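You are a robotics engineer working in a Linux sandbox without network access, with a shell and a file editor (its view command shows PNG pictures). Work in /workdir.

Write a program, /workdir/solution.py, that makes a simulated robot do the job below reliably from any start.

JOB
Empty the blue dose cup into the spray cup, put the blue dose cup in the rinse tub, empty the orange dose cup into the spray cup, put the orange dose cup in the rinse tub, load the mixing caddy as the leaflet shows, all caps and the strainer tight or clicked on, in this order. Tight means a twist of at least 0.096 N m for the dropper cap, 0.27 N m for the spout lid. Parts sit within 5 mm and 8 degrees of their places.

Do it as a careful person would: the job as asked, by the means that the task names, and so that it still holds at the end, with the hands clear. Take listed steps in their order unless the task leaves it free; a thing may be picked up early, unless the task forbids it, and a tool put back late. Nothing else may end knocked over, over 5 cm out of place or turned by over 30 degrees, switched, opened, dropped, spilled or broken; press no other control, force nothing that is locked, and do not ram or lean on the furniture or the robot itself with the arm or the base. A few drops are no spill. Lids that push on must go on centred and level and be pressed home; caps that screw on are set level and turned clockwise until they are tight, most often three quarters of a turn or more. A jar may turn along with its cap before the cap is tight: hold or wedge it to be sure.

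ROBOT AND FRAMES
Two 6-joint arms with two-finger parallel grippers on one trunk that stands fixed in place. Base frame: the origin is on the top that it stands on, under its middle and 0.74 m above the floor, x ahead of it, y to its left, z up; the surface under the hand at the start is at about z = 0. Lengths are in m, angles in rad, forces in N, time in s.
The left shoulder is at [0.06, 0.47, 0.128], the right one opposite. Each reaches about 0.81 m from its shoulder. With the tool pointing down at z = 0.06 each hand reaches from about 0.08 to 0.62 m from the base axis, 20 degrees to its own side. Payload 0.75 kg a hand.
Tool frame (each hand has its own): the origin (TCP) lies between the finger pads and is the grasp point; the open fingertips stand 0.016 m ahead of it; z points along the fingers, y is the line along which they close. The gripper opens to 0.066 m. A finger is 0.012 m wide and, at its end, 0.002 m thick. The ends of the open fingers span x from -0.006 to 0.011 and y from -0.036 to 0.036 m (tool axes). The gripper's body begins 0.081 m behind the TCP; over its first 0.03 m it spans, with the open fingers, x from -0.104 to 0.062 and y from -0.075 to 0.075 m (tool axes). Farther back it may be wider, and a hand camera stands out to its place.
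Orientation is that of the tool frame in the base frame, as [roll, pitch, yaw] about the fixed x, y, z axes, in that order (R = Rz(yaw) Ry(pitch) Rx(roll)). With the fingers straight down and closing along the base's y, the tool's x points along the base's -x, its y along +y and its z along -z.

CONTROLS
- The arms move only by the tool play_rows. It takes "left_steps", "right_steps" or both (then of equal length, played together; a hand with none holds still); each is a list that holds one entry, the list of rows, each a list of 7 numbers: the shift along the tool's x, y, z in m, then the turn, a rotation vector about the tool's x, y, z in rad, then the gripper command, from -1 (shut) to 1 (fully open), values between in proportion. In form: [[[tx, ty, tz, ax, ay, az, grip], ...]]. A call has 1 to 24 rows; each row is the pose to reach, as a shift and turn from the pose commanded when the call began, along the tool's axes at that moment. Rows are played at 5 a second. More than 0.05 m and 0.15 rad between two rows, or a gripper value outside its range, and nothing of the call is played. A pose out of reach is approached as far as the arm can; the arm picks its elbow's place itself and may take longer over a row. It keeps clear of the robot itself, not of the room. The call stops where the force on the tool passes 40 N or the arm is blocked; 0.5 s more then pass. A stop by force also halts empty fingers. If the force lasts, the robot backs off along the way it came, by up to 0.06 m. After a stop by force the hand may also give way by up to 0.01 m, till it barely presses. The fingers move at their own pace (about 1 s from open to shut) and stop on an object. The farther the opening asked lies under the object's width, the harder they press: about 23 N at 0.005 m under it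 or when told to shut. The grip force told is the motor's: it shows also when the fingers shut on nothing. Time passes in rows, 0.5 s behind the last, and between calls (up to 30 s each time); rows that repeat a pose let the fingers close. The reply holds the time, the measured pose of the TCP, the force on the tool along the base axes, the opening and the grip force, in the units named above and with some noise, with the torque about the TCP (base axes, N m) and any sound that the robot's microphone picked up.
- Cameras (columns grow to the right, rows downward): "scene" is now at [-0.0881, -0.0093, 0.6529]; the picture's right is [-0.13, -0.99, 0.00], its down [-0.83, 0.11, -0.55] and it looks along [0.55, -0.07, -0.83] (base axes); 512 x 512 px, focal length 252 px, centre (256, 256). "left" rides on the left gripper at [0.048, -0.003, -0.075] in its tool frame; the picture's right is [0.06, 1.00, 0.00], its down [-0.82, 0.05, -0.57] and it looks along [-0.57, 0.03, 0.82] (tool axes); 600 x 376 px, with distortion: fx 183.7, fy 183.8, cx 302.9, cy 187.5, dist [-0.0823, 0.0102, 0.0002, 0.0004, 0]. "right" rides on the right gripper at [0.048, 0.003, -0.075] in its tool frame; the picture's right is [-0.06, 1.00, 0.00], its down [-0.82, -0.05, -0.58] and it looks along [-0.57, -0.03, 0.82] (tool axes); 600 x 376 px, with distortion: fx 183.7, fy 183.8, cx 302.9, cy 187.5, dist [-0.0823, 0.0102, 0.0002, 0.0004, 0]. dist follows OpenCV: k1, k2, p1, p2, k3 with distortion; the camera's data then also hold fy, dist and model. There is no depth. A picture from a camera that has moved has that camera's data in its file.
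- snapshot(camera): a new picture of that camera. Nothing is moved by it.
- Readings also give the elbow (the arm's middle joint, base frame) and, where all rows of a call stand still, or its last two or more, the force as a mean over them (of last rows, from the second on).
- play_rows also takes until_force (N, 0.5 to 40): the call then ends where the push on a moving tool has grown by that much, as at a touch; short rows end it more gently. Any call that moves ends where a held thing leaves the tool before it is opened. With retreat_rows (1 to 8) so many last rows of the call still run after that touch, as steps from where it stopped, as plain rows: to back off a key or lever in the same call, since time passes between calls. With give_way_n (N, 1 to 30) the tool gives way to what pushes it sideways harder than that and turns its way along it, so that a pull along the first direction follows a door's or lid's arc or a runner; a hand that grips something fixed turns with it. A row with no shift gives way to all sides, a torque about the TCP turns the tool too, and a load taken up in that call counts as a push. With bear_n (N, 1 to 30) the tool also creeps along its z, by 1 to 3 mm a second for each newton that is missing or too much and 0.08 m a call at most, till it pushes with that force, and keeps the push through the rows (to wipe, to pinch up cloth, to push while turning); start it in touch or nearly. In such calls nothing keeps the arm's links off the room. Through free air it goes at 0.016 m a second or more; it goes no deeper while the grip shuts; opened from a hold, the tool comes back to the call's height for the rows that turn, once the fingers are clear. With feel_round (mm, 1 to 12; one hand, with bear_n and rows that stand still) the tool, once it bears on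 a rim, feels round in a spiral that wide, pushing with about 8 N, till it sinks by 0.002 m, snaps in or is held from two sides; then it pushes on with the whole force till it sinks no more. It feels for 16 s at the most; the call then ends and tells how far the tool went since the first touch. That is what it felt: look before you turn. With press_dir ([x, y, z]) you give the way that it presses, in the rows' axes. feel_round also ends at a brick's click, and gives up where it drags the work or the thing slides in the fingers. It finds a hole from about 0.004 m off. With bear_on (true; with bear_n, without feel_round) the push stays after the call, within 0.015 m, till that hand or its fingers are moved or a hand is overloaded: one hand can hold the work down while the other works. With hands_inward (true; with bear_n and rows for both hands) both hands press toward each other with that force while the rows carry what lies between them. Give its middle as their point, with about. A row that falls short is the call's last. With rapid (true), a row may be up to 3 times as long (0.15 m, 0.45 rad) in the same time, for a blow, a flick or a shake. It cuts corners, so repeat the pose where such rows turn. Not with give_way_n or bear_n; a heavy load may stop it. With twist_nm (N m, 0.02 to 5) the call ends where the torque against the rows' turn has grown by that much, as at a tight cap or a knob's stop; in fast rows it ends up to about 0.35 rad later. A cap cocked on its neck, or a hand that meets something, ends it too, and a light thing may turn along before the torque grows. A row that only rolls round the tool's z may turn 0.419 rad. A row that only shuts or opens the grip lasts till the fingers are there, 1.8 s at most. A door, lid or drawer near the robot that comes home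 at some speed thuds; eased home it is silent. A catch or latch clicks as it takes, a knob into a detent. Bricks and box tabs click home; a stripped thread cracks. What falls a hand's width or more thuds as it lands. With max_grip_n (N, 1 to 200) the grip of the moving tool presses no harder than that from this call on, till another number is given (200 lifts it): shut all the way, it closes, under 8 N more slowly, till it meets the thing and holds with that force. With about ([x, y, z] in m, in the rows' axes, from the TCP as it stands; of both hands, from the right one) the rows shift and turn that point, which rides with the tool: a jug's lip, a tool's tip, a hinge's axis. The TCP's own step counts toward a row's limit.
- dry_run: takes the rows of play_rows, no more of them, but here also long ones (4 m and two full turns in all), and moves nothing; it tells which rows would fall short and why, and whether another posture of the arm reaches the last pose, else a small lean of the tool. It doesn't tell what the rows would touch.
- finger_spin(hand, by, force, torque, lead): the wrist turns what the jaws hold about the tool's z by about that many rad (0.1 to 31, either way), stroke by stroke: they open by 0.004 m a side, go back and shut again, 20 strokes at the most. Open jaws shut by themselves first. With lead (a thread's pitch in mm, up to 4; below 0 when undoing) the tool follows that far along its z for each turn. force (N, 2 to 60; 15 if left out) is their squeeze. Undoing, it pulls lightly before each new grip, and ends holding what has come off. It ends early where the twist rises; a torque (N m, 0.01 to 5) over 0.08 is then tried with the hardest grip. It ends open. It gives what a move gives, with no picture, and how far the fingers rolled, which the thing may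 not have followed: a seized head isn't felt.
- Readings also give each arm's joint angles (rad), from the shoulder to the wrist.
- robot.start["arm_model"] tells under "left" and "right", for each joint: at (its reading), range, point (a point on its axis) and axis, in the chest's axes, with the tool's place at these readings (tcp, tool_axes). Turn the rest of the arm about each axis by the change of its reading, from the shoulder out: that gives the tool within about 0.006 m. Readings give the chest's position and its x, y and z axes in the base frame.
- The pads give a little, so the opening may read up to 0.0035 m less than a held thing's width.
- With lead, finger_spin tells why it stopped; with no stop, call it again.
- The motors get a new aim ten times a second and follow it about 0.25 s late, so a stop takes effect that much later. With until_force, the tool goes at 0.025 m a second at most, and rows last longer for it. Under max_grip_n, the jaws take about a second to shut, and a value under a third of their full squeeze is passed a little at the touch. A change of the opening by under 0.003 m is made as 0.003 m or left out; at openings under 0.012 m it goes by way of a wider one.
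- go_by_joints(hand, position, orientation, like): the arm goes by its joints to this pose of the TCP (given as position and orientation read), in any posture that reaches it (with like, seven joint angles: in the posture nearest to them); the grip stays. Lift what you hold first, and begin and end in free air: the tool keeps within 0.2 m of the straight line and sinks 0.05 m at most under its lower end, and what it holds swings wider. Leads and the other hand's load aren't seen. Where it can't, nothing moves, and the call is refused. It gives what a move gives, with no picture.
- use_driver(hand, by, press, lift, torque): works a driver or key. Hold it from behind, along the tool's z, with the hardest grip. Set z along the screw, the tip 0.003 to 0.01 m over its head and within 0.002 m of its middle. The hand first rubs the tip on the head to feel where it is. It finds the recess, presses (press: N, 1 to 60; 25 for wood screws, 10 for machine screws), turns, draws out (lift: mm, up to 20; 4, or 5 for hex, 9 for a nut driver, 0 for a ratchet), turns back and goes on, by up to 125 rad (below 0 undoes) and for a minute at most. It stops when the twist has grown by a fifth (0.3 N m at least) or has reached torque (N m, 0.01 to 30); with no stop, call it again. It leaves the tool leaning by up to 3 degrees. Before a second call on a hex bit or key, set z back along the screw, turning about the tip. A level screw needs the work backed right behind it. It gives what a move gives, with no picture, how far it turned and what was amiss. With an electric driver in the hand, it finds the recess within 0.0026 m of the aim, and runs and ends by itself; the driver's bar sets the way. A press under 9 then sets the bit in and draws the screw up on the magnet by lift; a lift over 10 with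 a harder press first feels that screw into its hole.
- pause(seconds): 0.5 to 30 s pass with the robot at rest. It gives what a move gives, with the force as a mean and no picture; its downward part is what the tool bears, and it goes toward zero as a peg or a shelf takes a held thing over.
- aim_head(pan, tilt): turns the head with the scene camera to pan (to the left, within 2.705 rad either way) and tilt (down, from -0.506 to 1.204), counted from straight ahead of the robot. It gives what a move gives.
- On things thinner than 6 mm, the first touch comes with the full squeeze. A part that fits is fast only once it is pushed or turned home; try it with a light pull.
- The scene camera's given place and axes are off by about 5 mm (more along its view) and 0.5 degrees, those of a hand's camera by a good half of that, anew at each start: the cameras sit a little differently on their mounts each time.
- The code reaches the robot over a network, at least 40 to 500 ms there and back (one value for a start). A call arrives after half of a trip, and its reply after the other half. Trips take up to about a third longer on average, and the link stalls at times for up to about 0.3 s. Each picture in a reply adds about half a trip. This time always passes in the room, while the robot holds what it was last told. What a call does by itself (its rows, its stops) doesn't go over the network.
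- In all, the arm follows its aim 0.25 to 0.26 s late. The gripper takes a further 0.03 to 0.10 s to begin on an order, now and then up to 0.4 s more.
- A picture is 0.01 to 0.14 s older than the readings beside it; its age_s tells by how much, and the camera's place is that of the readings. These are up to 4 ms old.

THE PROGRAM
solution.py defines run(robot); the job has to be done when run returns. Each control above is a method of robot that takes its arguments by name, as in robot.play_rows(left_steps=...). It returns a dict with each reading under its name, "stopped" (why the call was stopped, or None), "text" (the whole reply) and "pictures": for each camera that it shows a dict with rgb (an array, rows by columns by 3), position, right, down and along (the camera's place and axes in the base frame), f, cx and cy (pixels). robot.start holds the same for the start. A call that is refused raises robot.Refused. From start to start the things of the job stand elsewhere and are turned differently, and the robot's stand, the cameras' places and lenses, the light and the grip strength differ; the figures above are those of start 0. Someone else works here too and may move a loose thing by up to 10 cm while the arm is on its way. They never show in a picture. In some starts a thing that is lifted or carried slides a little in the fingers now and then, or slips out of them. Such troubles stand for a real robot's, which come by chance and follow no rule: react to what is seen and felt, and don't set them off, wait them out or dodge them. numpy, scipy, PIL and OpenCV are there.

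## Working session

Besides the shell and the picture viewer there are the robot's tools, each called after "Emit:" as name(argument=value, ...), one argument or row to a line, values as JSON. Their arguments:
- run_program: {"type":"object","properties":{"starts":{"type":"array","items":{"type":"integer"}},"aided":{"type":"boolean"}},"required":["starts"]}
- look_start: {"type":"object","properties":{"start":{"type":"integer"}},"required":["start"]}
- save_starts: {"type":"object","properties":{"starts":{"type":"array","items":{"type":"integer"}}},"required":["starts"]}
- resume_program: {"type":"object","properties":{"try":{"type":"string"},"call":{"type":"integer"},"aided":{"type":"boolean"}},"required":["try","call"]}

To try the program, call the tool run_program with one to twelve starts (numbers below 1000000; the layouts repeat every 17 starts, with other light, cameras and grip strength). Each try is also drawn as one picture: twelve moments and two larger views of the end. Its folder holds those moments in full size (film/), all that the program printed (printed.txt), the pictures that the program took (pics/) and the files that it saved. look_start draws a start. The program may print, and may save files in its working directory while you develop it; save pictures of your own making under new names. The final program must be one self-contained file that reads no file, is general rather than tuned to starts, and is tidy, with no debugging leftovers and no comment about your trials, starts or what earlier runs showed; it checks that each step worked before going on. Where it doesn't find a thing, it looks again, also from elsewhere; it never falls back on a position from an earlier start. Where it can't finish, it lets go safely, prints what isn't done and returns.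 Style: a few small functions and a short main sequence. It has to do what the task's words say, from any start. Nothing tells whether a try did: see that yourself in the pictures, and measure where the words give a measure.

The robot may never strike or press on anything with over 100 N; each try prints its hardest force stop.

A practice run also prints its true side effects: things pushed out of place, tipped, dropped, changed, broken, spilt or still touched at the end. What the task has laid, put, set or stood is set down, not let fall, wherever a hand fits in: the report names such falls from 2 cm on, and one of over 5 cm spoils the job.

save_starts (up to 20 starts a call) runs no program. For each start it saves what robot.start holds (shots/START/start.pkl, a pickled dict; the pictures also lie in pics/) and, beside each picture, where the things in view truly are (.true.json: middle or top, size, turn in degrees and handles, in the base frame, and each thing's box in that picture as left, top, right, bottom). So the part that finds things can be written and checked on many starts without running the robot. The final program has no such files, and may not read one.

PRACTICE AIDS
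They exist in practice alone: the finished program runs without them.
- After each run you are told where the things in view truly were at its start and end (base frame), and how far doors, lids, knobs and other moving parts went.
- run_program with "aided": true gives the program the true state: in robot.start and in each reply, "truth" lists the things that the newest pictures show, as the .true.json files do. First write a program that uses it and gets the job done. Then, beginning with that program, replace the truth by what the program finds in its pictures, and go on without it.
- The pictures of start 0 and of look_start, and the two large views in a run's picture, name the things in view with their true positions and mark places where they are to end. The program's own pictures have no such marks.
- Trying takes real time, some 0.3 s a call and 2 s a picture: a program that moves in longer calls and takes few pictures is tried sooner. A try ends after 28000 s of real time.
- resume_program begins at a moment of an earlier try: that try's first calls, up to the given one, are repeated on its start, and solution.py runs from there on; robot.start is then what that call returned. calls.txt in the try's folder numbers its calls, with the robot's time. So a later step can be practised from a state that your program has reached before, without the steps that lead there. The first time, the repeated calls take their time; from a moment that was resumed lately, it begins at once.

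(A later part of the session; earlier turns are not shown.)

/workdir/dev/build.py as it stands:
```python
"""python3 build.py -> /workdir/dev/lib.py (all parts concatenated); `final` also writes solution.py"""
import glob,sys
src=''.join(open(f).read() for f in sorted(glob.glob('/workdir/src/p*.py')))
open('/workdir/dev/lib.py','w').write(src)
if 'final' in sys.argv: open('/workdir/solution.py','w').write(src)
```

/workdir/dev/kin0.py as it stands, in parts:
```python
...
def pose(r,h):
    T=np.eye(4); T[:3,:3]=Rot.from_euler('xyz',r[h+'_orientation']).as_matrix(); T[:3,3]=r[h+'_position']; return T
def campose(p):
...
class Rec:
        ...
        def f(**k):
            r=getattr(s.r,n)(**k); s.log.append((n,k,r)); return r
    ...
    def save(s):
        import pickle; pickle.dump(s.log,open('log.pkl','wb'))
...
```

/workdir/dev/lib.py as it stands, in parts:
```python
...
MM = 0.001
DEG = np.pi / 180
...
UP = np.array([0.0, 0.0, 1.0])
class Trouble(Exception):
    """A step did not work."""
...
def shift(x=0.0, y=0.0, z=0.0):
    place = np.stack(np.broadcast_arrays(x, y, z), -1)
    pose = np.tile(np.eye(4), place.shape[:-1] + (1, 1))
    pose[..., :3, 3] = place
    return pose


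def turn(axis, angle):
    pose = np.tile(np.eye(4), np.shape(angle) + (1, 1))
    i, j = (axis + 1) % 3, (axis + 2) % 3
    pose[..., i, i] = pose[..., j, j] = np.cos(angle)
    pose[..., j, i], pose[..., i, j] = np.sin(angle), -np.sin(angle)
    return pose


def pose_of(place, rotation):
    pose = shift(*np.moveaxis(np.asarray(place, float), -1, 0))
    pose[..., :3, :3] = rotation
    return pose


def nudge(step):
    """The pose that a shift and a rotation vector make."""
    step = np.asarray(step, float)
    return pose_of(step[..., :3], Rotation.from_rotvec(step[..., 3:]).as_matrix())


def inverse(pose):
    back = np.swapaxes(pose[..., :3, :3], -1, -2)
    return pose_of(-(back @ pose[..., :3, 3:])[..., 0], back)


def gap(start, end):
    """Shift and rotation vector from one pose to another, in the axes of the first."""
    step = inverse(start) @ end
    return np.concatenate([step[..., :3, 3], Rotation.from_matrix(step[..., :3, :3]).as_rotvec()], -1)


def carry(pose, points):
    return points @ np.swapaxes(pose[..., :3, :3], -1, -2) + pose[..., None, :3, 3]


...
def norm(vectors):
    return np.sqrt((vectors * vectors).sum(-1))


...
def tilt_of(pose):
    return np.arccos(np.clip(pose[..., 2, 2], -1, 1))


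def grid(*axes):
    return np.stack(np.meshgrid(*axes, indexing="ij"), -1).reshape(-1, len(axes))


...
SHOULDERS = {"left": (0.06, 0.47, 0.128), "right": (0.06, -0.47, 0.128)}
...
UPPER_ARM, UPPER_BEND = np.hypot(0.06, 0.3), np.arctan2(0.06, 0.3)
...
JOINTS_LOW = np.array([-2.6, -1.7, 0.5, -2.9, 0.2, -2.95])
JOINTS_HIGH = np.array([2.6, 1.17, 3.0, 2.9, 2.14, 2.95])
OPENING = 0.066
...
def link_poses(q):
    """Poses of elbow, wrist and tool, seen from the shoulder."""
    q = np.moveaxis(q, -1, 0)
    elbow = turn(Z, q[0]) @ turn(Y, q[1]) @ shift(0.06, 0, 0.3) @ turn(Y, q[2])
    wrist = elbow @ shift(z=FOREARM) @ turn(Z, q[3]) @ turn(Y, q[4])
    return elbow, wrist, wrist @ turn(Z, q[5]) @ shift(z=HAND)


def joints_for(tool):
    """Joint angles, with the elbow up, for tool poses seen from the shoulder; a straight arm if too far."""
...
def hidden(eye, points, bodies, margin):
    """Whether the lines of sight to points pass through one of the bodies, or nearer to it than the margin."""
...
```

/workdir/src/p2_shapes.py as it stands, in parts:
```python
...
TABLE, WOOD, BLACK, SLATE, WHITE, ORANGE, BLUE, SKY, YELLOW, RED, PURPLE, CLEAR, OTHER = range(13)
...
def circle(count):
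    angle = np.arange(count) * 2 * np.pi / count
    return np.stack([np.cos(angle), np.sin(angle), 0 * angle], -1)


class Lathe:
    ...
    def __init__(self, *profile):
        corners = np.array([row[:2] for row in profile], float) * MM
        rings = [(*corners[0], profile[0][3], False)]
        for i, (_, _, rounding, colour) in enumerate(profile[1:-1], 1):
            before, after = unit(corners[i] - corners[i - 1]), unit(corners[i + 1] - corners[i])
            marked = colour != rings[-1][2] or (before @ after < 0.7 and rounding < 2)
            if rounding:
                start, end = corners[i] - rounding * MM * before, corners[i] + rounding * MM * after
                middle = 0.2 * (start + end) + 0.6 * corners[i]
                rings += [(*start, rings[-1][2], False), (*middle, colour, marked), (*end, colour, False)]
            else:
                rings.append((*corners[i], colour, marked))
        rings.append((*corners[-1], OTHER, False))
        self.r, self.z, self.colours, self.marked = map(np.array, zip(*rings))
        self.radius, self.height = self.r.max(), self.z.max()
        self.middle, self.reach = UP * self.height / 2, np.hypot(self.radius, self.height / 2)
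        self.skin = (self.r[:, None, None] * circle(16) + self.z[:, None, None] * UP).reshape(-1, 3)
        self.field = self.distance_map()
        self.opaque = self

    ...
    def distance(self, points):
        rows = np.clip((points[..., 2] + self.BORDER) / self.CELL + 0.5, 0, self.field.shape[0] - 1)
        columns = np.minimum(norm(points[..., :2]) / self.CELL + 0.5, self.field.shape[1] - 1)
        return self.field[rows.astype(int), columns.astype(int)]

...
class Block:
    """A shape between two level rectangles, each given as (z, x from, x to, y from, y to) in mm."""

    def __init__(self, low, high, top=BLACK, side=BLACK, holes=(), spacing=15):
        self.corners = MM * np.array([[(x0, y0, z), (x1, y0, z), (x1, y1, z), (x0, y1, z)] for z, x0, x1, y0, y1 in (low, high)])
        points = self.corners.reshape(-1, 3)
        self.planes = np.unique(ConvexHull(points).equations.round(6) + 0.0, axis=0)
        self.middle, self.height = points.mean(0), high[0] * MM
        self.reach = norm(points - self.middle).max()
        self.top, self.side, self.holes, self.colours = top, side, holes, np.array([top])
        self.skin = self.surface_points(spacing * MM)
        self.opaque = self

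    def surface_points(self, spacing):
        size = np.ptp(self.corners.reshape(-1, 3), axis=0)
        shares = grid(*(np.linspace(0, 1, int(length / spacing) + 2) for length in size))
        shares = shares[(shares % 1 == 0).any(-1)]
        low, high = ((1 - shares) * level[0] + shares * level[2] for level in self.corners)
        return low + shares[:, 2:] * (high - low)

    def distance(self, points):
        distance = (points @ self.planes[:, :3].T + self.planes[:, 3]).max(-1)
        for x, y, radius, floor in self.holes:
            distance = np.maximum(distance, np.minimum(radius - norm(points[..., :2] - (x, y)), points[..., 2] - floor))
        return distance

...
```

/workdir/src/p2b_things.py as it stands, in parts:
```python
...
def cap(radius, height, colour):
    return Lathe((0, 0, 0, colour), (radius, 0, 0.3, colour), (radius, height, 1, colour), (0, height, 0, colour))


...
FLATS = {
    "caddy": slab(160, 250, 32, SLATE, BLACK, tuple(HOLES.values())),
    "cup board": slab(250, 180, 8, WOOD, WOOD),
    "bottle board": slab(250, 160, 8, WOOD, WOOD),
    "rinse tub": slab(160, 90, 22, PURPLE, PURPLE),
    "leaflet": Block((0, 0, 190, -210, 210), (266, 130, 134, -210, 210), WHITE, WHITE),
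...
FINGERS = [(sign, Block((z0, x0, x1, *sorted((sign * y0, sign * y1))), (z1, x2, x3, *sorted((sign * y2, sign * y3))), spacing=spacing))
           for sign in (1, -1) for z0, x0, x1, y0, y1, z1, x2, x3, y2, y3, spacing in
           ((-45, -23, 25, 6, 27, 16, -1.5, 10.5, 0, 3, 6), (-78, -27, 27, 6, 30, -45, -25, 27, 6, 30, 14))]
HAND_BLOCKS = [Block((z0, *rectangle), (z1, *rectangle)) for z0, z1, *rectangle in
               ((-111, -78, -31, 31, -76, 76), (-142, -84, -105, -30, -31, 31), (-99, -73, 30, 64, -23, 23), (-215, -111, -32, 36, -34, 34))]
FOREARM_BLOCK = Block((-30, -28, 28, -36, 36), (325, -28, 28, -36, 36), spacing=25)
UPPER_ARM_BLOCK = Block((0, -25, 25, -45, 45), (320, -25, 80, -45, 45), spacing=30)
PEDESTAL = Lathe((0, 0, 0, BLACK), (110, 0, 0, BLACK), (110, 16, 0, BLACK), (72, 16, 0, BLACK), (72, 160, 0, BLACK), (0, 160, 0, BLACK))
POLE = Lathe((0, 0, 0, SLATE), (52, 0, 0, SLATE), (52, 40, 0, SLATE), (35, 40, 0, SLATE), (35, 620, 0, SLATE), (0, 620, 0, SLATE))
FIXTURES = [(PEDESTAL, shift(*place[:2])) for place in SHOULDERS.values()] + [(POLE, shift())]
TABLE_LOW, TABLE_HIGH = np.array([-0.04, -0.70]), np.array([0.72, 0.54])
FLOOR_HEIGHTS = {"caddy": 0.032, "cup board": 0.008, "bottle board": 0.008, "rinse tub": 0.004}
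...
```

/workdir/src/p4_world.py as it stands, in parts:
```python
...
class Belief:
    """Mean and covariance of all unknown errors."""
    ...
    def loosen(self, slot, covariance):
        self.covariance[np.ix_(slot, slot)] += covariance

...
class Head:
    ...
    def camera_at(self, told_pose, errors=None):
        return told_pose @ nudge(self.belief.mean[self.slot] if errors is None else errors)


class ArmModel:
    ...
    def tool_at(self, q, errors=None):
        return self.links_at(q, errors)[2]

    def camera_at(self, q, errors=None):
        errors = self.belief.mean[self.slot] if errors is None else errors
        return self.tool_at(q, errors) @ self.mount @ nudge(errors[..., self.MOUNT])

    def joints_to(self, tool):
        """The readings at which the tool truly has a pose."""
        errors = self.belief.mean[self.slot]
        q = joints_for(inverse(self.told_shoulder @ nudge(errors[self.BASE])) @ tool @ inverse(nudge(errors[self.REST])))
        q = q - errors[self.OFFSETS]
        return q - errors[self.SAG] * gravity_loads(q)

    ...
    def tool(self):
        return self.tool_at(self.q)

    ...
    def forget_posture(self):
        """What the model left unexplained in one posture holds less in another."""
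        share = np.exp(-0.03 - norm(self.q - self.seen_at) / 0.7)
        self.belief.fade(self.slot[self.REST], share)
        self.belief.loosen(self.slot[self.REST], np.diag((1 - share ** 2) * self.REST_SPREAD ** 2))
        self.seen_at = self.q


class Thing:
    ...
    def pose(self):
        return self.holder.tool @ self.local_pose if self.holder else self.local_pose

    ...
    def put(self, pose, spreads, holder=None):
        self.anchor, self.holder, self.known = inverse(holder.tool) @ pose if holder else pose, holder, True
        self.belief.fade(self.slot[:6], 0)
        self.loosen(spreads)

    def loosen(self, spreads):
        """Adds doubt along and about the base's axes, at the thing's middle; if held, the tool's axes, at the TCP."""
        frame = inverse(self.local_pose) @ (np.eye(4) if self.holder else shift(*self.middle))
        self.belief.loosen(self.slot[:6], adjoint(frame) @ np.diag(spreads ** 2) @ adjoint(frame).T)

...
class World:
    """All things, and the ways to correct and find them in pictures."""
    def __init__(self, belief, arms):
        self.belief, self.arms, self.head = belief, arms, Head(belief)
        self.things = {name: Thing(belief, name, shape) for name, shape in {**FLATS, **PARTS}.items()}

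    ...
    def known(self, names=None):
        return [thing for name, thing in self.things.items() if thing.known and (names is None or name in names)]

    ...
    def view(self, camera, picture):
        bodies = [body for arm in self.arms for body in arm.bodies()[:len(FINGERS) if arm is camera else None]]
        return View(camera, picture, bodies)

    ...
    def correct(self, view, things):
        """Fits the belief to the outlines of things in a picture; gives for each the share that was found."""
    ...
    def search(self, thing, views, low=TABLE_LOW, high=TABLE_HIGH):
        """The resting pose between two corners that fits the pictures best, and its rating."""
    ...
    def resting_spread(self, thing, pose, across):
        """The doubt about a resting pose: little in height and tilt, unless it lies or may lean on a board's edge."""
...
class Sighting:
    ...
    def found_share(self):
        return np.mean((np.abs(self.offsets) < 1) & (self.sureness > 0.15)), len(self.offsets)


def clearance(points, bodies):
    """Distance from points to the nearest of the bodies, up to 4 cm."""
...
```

View /workdir/view/a.png

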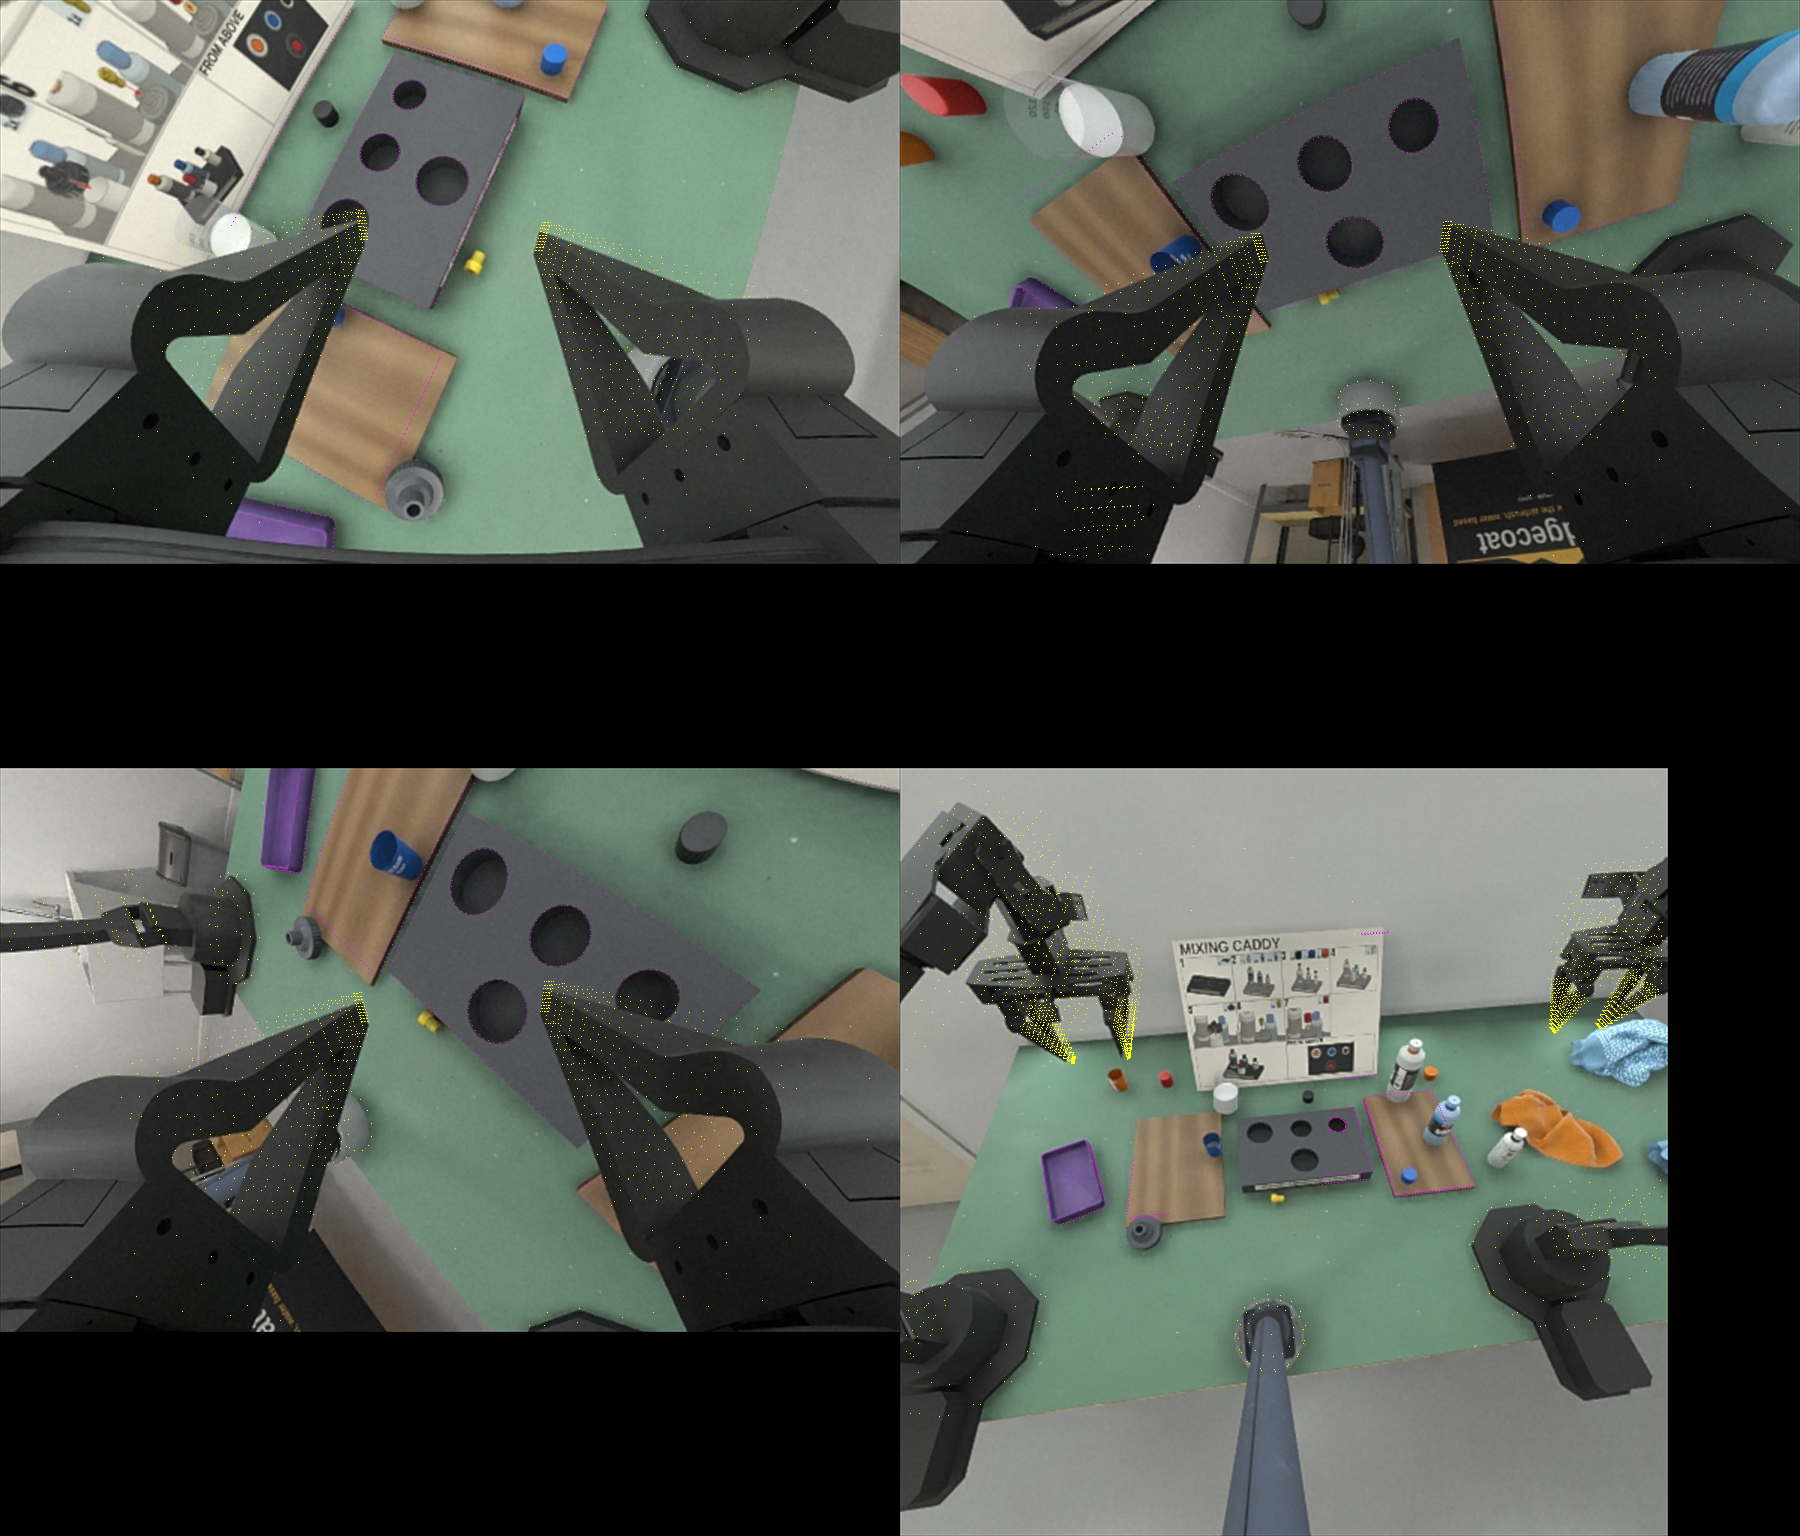

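```bash
cd /workdir; python3 - <<'E'
s=open('src/p2_shapes.py').read()
s=s.replace("holes=(), spacing=15):","holes=(), spacing=22):")
s=s.replace("self.skin = self.surface_points(spacing * MM)","self.skin = self.surface_points(np.multiply(spacing, MM))")
s=s.replace("shares = grid(*(np.linspace(0, 1, int(length / spacing) + 2) for length in size))","shares = grid(*(np.linspace(0, 1, int(count) + 2) for count in size / spacing))")
s=s.replace("        self.skin = (self.r[:, None, None] * circle(16) + self.z[:, None, None] * UP).reshape(-1, 3)\n","""        levels = np.linspace(0, self.height, int(self.height / 0.012) + 2)[1:-1]
        r, z = np.r_[self.r, np.interp(levels, self.z, self.r)], np.r_[self.z, levels]
        self.skin = (r[:, None, None] * circle(12) + z[:, None, None] * UP).reshape(-1, 3)
""")
open('src/p2_shapes.py','w').write(s)
s=open('src/p2b_things.py').read()
s=s.replace("16, -1.5, 10.5, 0, 3, 6), (-78, -27, 27, 6, 30, -45, -25, 27, 6, 30, 14))]","16, -3, 10.5, 0, 3, (30, 30, 7)), (-78, -27, 27, 6, 30, -45, -25, 27, 6, 30, 25))]")
s=s.replace("spacing=25)\nUPPER","spacing=35)\nUPPER")
a=s.index('POLE ='); b=s.index('TABLE_LOW')
s=s[:a]+'''POLE_FOOT, POLE = cap(52, 30, SLATE), Block((0, -34, 34, -30, 30), (560, -125, -80, -24, 24))
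FIXTURES = [(PEDESTAL, shift(*place[:2])) for place in SHOULDERS.values()] + [(POLE_FOOT, shift()), (POLE, shift())]
'''+s[b:]
open('src/p2b_things.py','w').write(s)
s=open('src/p4_world.py').read()
s=s.replace('''        self.things = {name''','''        self.unseen_height = 0.17
        self.things = {name''')
s=s.replace("return np.mean((np.abs(self.offsets) < 1) & (self.sureness > 0.15)), len(self.offsets)","return np.mean((np.abs(self.offsets) < 1) & (self.sureness > 0.08)), len(self.offsets)")
open('src/p4_world.py','w').write(s)
E
cat > src/p5_motion.py <<'E'


# ---------------------------------------------------------------- moving an arm

STIFFNESS = np.array([43, 265, 227, 10, 37, 10])
HOME = np.array([0, -0.45, 1.65, 0, 1.9, 0])


def subdivided(waypoints, pace):
    """The joint waypoints after the first, with more between them so that the tool steps no farther than the pace."""
    steps = []
    for start, end in zip(waypoints[:-1], waypoints[1:]):
        tools = link_poses(np.linspace(start, end, 9))[2]
        ways = gap(tools[:-1], tools[1:])
        count = 8 * max(norm(ways[:, :3]).max(), norm(ways[:, 3:]).max() / 3, np.abs(end - start).max() / 50) / pace
        steps.append(np.linspace(start, end, int(count) + 2)[1:])
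    return np.concatenate(steps)


def straight(start, end, spacing=0.01):
    """Poses on the straight way from one pose to another, the first left out."""
    way = gap(start, end)
    count = int(max(norm(way[:3]), norm(way[3:]) / 8) / spacing) + 1
    return start @ nudge(np.linspace(0, 1, count + 1)[1:, None] * way)


class Arm(ArmModel):
    """Drives an arm so that it comes to rest where it should, in spite of its joints' friction."""

    def __init__(self, robot, belief, name):
        super().__init__(belief, name)
        self.robot, self.opening, self.learned = robot, OPENING, np.zeros((2, 6))
        self.read(robot.start)
        self.command = None

    def read(self, reply):
        rotation = Rotation.from_euler("xyz", reply[self.name + "_orientation"]).as_matrix()
        self.q = joints_for(inverse(self.told_shoulder) @ pose_of(reply[self.name + "_position"], rotation))
        self.width, self.reply = reply[self.name + "_width"], reply

    def told_tool(self, q):
        return self.told_shoulder @ link_poses(q)[2]

    def take_command(self):
        """Makes the robot's commanded pose known again by commanding the pose that the arm has."""
        self.command, tool = self.q, self.told_tool(self.q)
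        self.read(self.robot.go_by_joints(hand=self.name, position=tool[:3, 3].tolist(),
                                          orientation=Rotation.from_matrix(tool[:3, :3]).as_euler("xyz").tolist()))

    def send(self, commands, **options):
        """Plays joint commands as rows; false if the robot stopped on the way."""
        commands = subdivided([self.command, *commands], 0.044)
        for first in range(0, len(commands), 24):
            batch = commands[first:first + 24]
            rows = np.c_[gap(self.told_tool(self.command), self.told_tool(batch)), np.full(len(batch), 2 * self.opening / OPENING - 1)]
            self.read(self.robot.play_rows(**{self.name + "_steps": [rows.tolist()]}, **options))
            self.command = batch[-1]
            if self.reply["stopped"]:
                self.take_command()
                return False
        return True

    def leads(self, q):
        """How far a command has to lie beyond a joint to move it down and up."""
        shoulder = 0.030 * np.sin(q[1] + q[2]) + 0.036 * np.sin(q[1] + UPPER_BEND)
        return self.learned + [[-0.0035, -max(shoulder, 0.008), -0.018, -0.003, -0.005, -0.004], [0.0035, -0.002, 0.006, 0.003, 0.005, 0.004]]

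    def jacobian(self):
        """Shift and turn of the TCP, in the base's axes, for each joint."""
        tools = self.told_tool(self.q + 1e-6 * np.eye(7, 6))
        return np.kron(np.eye(2), tools[-1, :3, :3]) @ gap(tools[-1], tools[:-1]).T / 1e-6

    def follow(self, waypoints, pace=0.035, free=True, push=(0, 0, 0)):
        """Goes through joint waypoints. In free air it learns the friction; in touch it can push with a force."""
        bias = self.jacobian()[:3].T @ push / STIFFNESS
        lead, way, previous, commands = self.command - self.q, np.zeros(6), self.q, []
        for q in subdivided([self.q, *waypoints], pace):
            moves = np.abs(q - previous) > (0.0004, 0.0004, 0.0005, 0.001, 0.001, 0.002)
            way, previous = np.where(moves, np.sign(q - previous), way), np.where(moves, q, previous)
            down, up = self.leads(q) + bias
            lead = np.where(way > 0, up, np.where(way < 0, down, np.clip(lead, down, up)))
            commands.append(q + lead)
        arrived = self.send(commands + commands[-1:] * 2)
        if arrived and free:
            self.learned = np.clip(self.learned + 0.7 * np.array([way < 0, way > 0]) * (q - self.q), -0.02, 0.02)
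        return arrived

    def glide(self, tool, pace=0.02, **options):
        """Moves the tool on a straight line."""
        path = self.joints_to(straight(self.tool, tool, min(pace, 0.01)))
        if (limit_room(path) < -0.08).any():
            raise Trouble(f"the {self.name} arm cannot reach there")
        return self.follow(path, pace, **options)

    def settle(self, tool, tolerance, point=(0, 0, 0), pace=0.02):
        """Goes straight to a pose and corrects until a point of the tool is near enough to where it should be."""
        for _ in range(6):
            if not self.glide(tool, pace):
                raise Trouble(f"the {self.name} arm met something")
            way = gap(tool, self.tool)
            if norm(way[:3] + np.cross(way[3:], point)) < tolerance and norm(way[3:]) < 15 * tolerance:
                break

    def set_fingers(self, opening, force=200):
        self.opening = np.clip(opening, 0, OPENING)
        self.send([self.command] * 4, max_grip_n=force)


def limit_room(q):
    """How far joints stay inside their limits."""
    return np.minimum(q - JOINTS_LOW, JOINTS_HIGH - q).min(-1)


def room(world, arm, q, width=None, load=None, without=()):
    """For each set of joint readings, the gap between the arm, with a load (thing, pose in the tool), and all else."""
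    bodies = arm.bodies(q, width)[:-1]
    points = [carry(pose, shape.skin) for shape, pose in bodies]
    padding = [np.full(len(shape.skin), 0 if i < len(FINGERS) else 5 * MM) for i, (shape, _) in enumerate(bodies)]
    without = [*without, *(thing for thing in world.known() if thing.holder is arm)]
    if load:
        points.append(carry(arm.tool_at(q) @ load[1], load[0].shape.skin))
        padding.append(np.zeros(len(load[0].shape.skin)))
        without.append(load[0])
    points = np.concatenate(points, -2)
    other_arm = [body for other in world.arms if other is not arm for body in other.bodies()]
    gaps = np.minimum(clearance(points, world.bodies(without) + other_arm), points[..., 2] - world.unseen_height)
    return (np.minimum(gaps, TABLE_HIGH[0] - points[..., 0]) - np.concatenate(padding)).min(-1)


def effort(start, end):
    return norm((end - start) * (1, 1, 0.8, 0.4, 0.4, 0.2))


def plan_path(world, arm, goal, load=None, upright=False):
    """Joint waypoints to a goal that keep clear of everything, and keep a load upright if asked."""
    margin = np.clip(room(world, arm, np.array([arm.q, goal]), load=load) - 2 * MM, -0.01, 0.02)

    def clear(waypoints):
        path = subdivided([arm.q, *waypoints], 0.02)
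        tools = arm.tool_at(path)
        if upright and tilt_of(tools @ load[1]).max() > 22 * DEG:
            return False
        from_ends = norm(tools[:, None, :3, 3] - [arm.tool[:3, 3], tools[-1, :3, 3]])
        needed = np.minimum((margin + 0.2 * np.maximum(from_ends - 0.01, 0)).min(-1), 0.02)
        return all((room(world, arm, path[first::4], load=load) >= needed[first::4]).all() for first in range(min(4, len(path))))

    if clear([goal]):
        return [goal]
    routes = [[*route, goal] for route in detours(arm, goal, upright) if limit_room(np.array(route)).min() > -0.05]
    routes.sort(key=lambda route: effort(np.array([arm.q, *route[:-1]]), np.array(route)).sum())
    for route in routes[:150]:
        if clear(route):
            return route
    raise Trouble(f"no clear way for the {arm.name} arm")


def detours(arm, goal, upright):
    """Ways round: up from the start, over a place nearer to the arm or higher, and down to the goal."""
    random, (start, end) = np.random.default_rng(0), arm.tool_at(np.array([arm.q, goal]))
    for _ in range(300):
        first, last = (arm.joints_to(shift(z=random.uniform(0, 0.16)) @ tool) for tool in (start, end))
        middle = arm.tool_at((first + last) / 2)
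        if upright:
            swing = Rotation.from_matrix(middle[:3, :3] @ start[:3, :3].T).as_euler("zyx")[0]
            middle = pose_of(middle[:3, 3], (turn(Z, swing) @ start)[:3, :3])
        middle[:3, 3] += random.normal(size=3) * (0.05, 0.05, 0.04) + (0, 0, 0.04)
        route = [q for q in (first, arm.joints_to(middle), last) if random.random() < 0.7]
        yield route or [HOME]


def travel(world, arm, goal, upright=False):
    """Moves an arm by its joints to a goal, round all that stands in the way."""
    load = next(((thing, thing.local_pose) for thing in world.known() if thing.holder is arm), None)
    if not arm.follow(plan_path(world, arm, goal, load, upright), 0.022 if load else 0.035):
        raise Trouble(f"the {arm.name} arm met something")


def viewpoint(world, arm, target, distance, earlier=()):
    """Joint readings from which the hand's camera sees a point, if possible unlike the earlier ones."""
    tilt, heading, roll = grid(np.array([5, 20, 35, 50, 62]) * DEG, np.arange(0, 360, 30) * DEG, np.arange(0, 360, 45) * DEG).T
    tools = shift(*target) @ turn(Z, heading) @ turn(Y, np.pi - tilt) @ turn(Z, roll) @ shift(-0.02, 0, -distance)
    q = arm.joints_to(tools)
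    q = q[(limit_room(q) > 0.05) & (np.abs(q[:, 3]) < 1.7) & (np.abs(q[:, 5]) < 2.3)]
    cost = effort(arm.q, q)
    if len(earlier):
        cost -= 2 * norm(q[:, None] - np.array(earlier)).min(-1).clip(0, 1.5)
    bodies = [(shape, pose) for shape, pose in world.bodies() if shape.distance(carry(inverse(pose), target[None])) > 0.01]
    for candidate in q[np.argsort(cost)]:
        if not hidden(arm.camera_at(candidate)[:3, 3], target[None], bodies, 0.01)[0] and room(world, arm, candidate) > 0.025:
            return candidate
    raise Trouble(f"the {arm.name} arm finds no place to look from")
E
cat > src/p6_looking.py <<'E'


# ---------------------------------------------------------------- looking

class Cell:
    """The robot with what it believes."""

    def __init__(self, robot):
        belief = Belief()
        self.robot, self.arms = robot, [Arm(robot, belief, name) for name in SHOULDERS]
        self.world = World(belief, self.arms)
        for arm in self.arms:
            arm.take_command()

    def picture(self, camera):
        return self.world.view(camera, self.robot.snapshot(camera=camera.name)["pictures"][camera.name])
E
cat > dev/survey0.py <<'E'
from dv import *
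from kin0 import Rec
def run(robot):
    R=Rec(robot); c=Cell(R); w=c.world; t0=time.time()
    try:
        for a in c.arms: a.follow([HOME])
        v0=c.picture(w.head)
        for n in FLATS:
            t=w[n]; lo,hi=TABLE_LOW.copy(),TABLE_HIGH.copy()
            if n=='cup board': lo[1]=w['caddy'].pose[1,3]
            if n=='bottle board': hi[1]=w['caddy'].pose[1,3]
            if n=='leaflet': lo[0]=.35
            p,r=w.search(t,[v0],lo,hi); t.put(p,w.resting_spread(t,p,.008))
        w.correct(v0,w.known())
        for t in w.known(): t.loosen(w.resting_spread(t,t.pose,.004))
        for a,s in zip(c.arms,(1,-1)):
            E=[]
            for x,y,d in((.33,.12,.27),(.48,.25,.27),(.33,.38,.25),(.15,.2,.25),(.2,.02,.25),(.42,.05,.26),(.33,.05,.3),(.35,.25,.33)):
                try:
                    q=viewpoint(w,a,np.array([x,y*s,0]),d,E); E.append(q); travel(w,a,q)
                except Trouble as e: print(e); continue
                a.forget_posture(); v=c.picture(a); f=w.correct(v,w.known())
                print(a.name,q.round(2),(1000*(a.q-q)).round(0),{t.name[:5]:float(round(x[0],2)) for t,x in f.items()},file=open('out.txt','a'))
            travel(w,a,HOME)
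    finally:
        R.save(); print(round(time.time()-t0),round(time.process_time()))
E
cat > solution.py <<'E'
import os,sys; os.environ['OMP_NUM_THREADS']='1'; sys.path.insert(0,'/workdir/dev')
from survey0 import run
E
cd dev; python3 build.py; python3 b3.py | tail -26 | head -6
```

```text
right {'caddy': np.float64(0.98), 'cup b': np.float64(0.97), 'bottl': np.float64(0.77), 'rinse': np.float64(0.9)} 0.1
caddy [ 0.3369 -0.096   0.    ] 0.3343538726574733
cup board [ 0.3357  0.1551 -0.    ] 0.29123530522353663
bottle board [ 0.3391 -0.3401 -0.    ] 0.343377103593755
rinse tub [ 0.3203  0.3564 -0.    ] 18.910840354141822
leaflet [ 0.5349 -0.1087  0.0001] 0.3414110809863206
```

Emit:
run_program(
  starts=[6],
)

```text
start 6: the program ran to its end; ended at 100 s after 42 calls; force stops 0; side effects: none; picture: runs/006_start6/film.png
truly, at the start (base frame, m): blue dose cup middle [0.492, 0.224, 0.022], turned 177.0 degrees; spray cup middle [0.252, 0.128, 0.049], turned 71.0 degrees; rinse tub inside top [0.288, 0.386, 0.004], turned -101.0 degrees; orange dose cup middle [0.466, 0.339, 0.022], turned 6.0 degrees; mixing caddy middle [0.336, -0.05, 0.016], turned -90.0 degrees; reducer dropper middle [0.568, -0.334, 0.025], turned 93.0 degrees; gloss dropper middle [0.333, -0.328, 0.067], turned -90.0 degrees; paint dropper middle [0.133, -0.346, 0.018], turned 91.0 degrees; dropper cap middle [0.381, -0.267, 0.018], turned 168.0 degrees; dropper cap middle [0.245, -0.245, 0.018], turned 90.0 degrees; dropper cap middle [0.465, -0.094, 0.01], turned -177.0 degrees; spout lid middle [0.153, 0.199, 0.021], turned -4.0 degrees; paint strainer middle [0.26, 0.276, 0.015], turned -112.0 degrees; dust cap middle [0.304, 0.28, 0.022], turned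 -84.0 degrees; polishing cloth middle [0.338, -0.574, 0.017], its own corners [[0.346, -0.583, 0.001], [0.391, -0.489, 0.001], [0.364, -0.502, 0.034], [0.264, -0.706, 0.001]], 26% lying open; cup board middle [0.307, 0.204, 0.004], turned -95.0 degrees
truly, at the end (base frame, m): blue dose cup middle [0.492, 0.224, 0.022], turned 177.0 degrees; spray cup middle [0.252, 0.128, 0.049], turned 71.0 degrees; rinse tub inside top [0.288, 0.386, 0.004], turned -101.0 degrees; orange dose cup middle [0.466, 0.339, 0.022], turned 6.0 degrees; mixing caddy middle [0.336, -0.05, 0.016], turned -90.0 degrees; reducer dropper middle [0.568, -0.334, 0.025], turned 93.0 degrees; gloss dropper middle [0.333, -0.328, 0.067], turned -90.0 degrees; paint dropper middle [0.133, -0.346, 0.018], turned 91.0 degrees; dropper cap middle [0.381, -0.267, 0.018], turned 168.0 degrees; dropper cap middle [0.245, -0.245, 0.018], turned 90.0 degrees; dropper cap middle [0.465, -0.094, 0.01], turned -177.0 degrees; spout lid middle [0.153, 0.199, 0.021], turned -4.0 degrees; paint strainer middle [0.26, 0.276, 0.015], turned -112.0 degrees; dust cap middle [0.304, 0.28, 0.022], turned -84.0 degrees; polishing cloth middle [0.338, -0.574, 0.017], its own corners [[0.346, -0.583, 0.001], [0.391, -0.489, 0.001], [0.364, -0.502, 0.034], [0.264, -0.706, 0.001]], 26% lying open; rinse tub middle [0.288, 0.386, 0.011], turned -101.0 degrees
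48 6
```

```bash
cd /workdir; cat runs/006_start6/out.txt
```

```text
left [-0.31 -0.19  1.9  -0.61  1.28  0.6 ] [-1. -4.  4.  7. -3.  3.] {'caddy': 0.97, 'cup b': 0.84, 'bottl': 0.73, 'leafl': 0.54}
left [-0.38 -0.14  1.69 -0.1   1.25 -1.42] [ 0.  1. -6.  3. -4.  3.] {'cup b': 0.95, 'rinse': 0.89, 'leafl': 0.9}
left [-0.52  0.24  1.31  0.11  1.9  -0.24] [  1.   7. -10.  -2.   7.   3.] {'caddy': 1.0, 'cup b': 0.82, 'rinse': 0.85, 'leafl': 1.0}
left [-1.01  0.15  1.39 -0.24  1.9   1.83] [ 1. -3. -1. -4. -4.  2.] {'caddy': 0.93, 'cup b': 0.75, 'bottl': 0.78}
left [-1.55  0.07  1.48  0.24  1.4   0.51] [-0.  1. -3. -4.  6. -0.] {'caddy': 0.99, 'cup b': 0.91, 'bottl': 0.95, 'leafl': 1.0}
left [-1.28  0.23  1.38  0.53  1.37 -1.37] [-1. -0.  3.  1.  1. -3.] {'caddy': 0.99, 'cup b': 0.96, 'bottl': 0.92, 'rinse': 0.74, 'leafl': 0.7}
left [-0.85  0.53  0.56 -0.16  2.02 -1.95] [-1.  4. -3.  4.  2.  2.] {'caddy': 0.98, 'cup b': 0.9, 'rinse': 0.85, 'leafl': 1.0}
left [-0.74  0.22  0.95  0.    2.02  0.85] [ 5. -9. 14.  5. -8.  1.] {'caddy': 1.0, 'cup b': 0.92, 'bottl': 0.99, 'rinse': 1.0, 'leafl': 1.0}
right [ 0.31 -0.19  1.9   0.61  1.28 -0.6 ] [ 3. -9. 10. -4. -4.  6.] {'caddy': 0.98, 'cup b': 0.9, 'bottl': 1.0, 'rinse': 0.86, 'leafl': 0.62}
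right [ 0.41 -0.11  1.67  0.04  1.28  1.45] [-5.  4. -2.  3.  3. -6.] {'bottl': 0.91, 'leafl': 0.82}
right [ 0.57  0.29  1.24 -0.18  1.96  0.28] [ 4.  1.  3. -1. -6. -3.] {'caddy': 1.0, 'bottl': 0.91, 'leafl': 1.0}
right [ 1.04  0.19  1.32  0.17  1.96 -1.79] [ -2. -11.  -2.   5.   8.   1.] {'caddy': 1.0, 'cup b': 0.78, 'bottl': 1.0}
right [ 1.56  0.11  1.44 -0.3   1.44 -0.5 ] [ 1. -4. -0.  2.  6.  4.] {'caddy': 0.99, 'cup b': 0.9, 'rinse': 0.89, 'leafl': 0.93}
right [ 1.3   0.28  1.32 -0.6   1.42  1.38] [-4.  1. -2.  0. -7. -2.] {'caddy': 1.0, 'cup b': 0.99, 'bottl': 0.96, 'rinse': 0.94, 'leafl': 0.99}
right [0.96 0.4  0.77 0.   1.92 2.29] [ 2.  4. -5. -1. -3.  4.] {'caddy': 0.98, 'bottl': 0.98, 'leafl': 1.0}
right [-0.11  0.32  1.16  0.52  2.05  1.87] [-1. -8.  5. -5. -2. -7.] {'caddy': 1.0, 'bottl': 1.0, 'leafl': 0.74}
```

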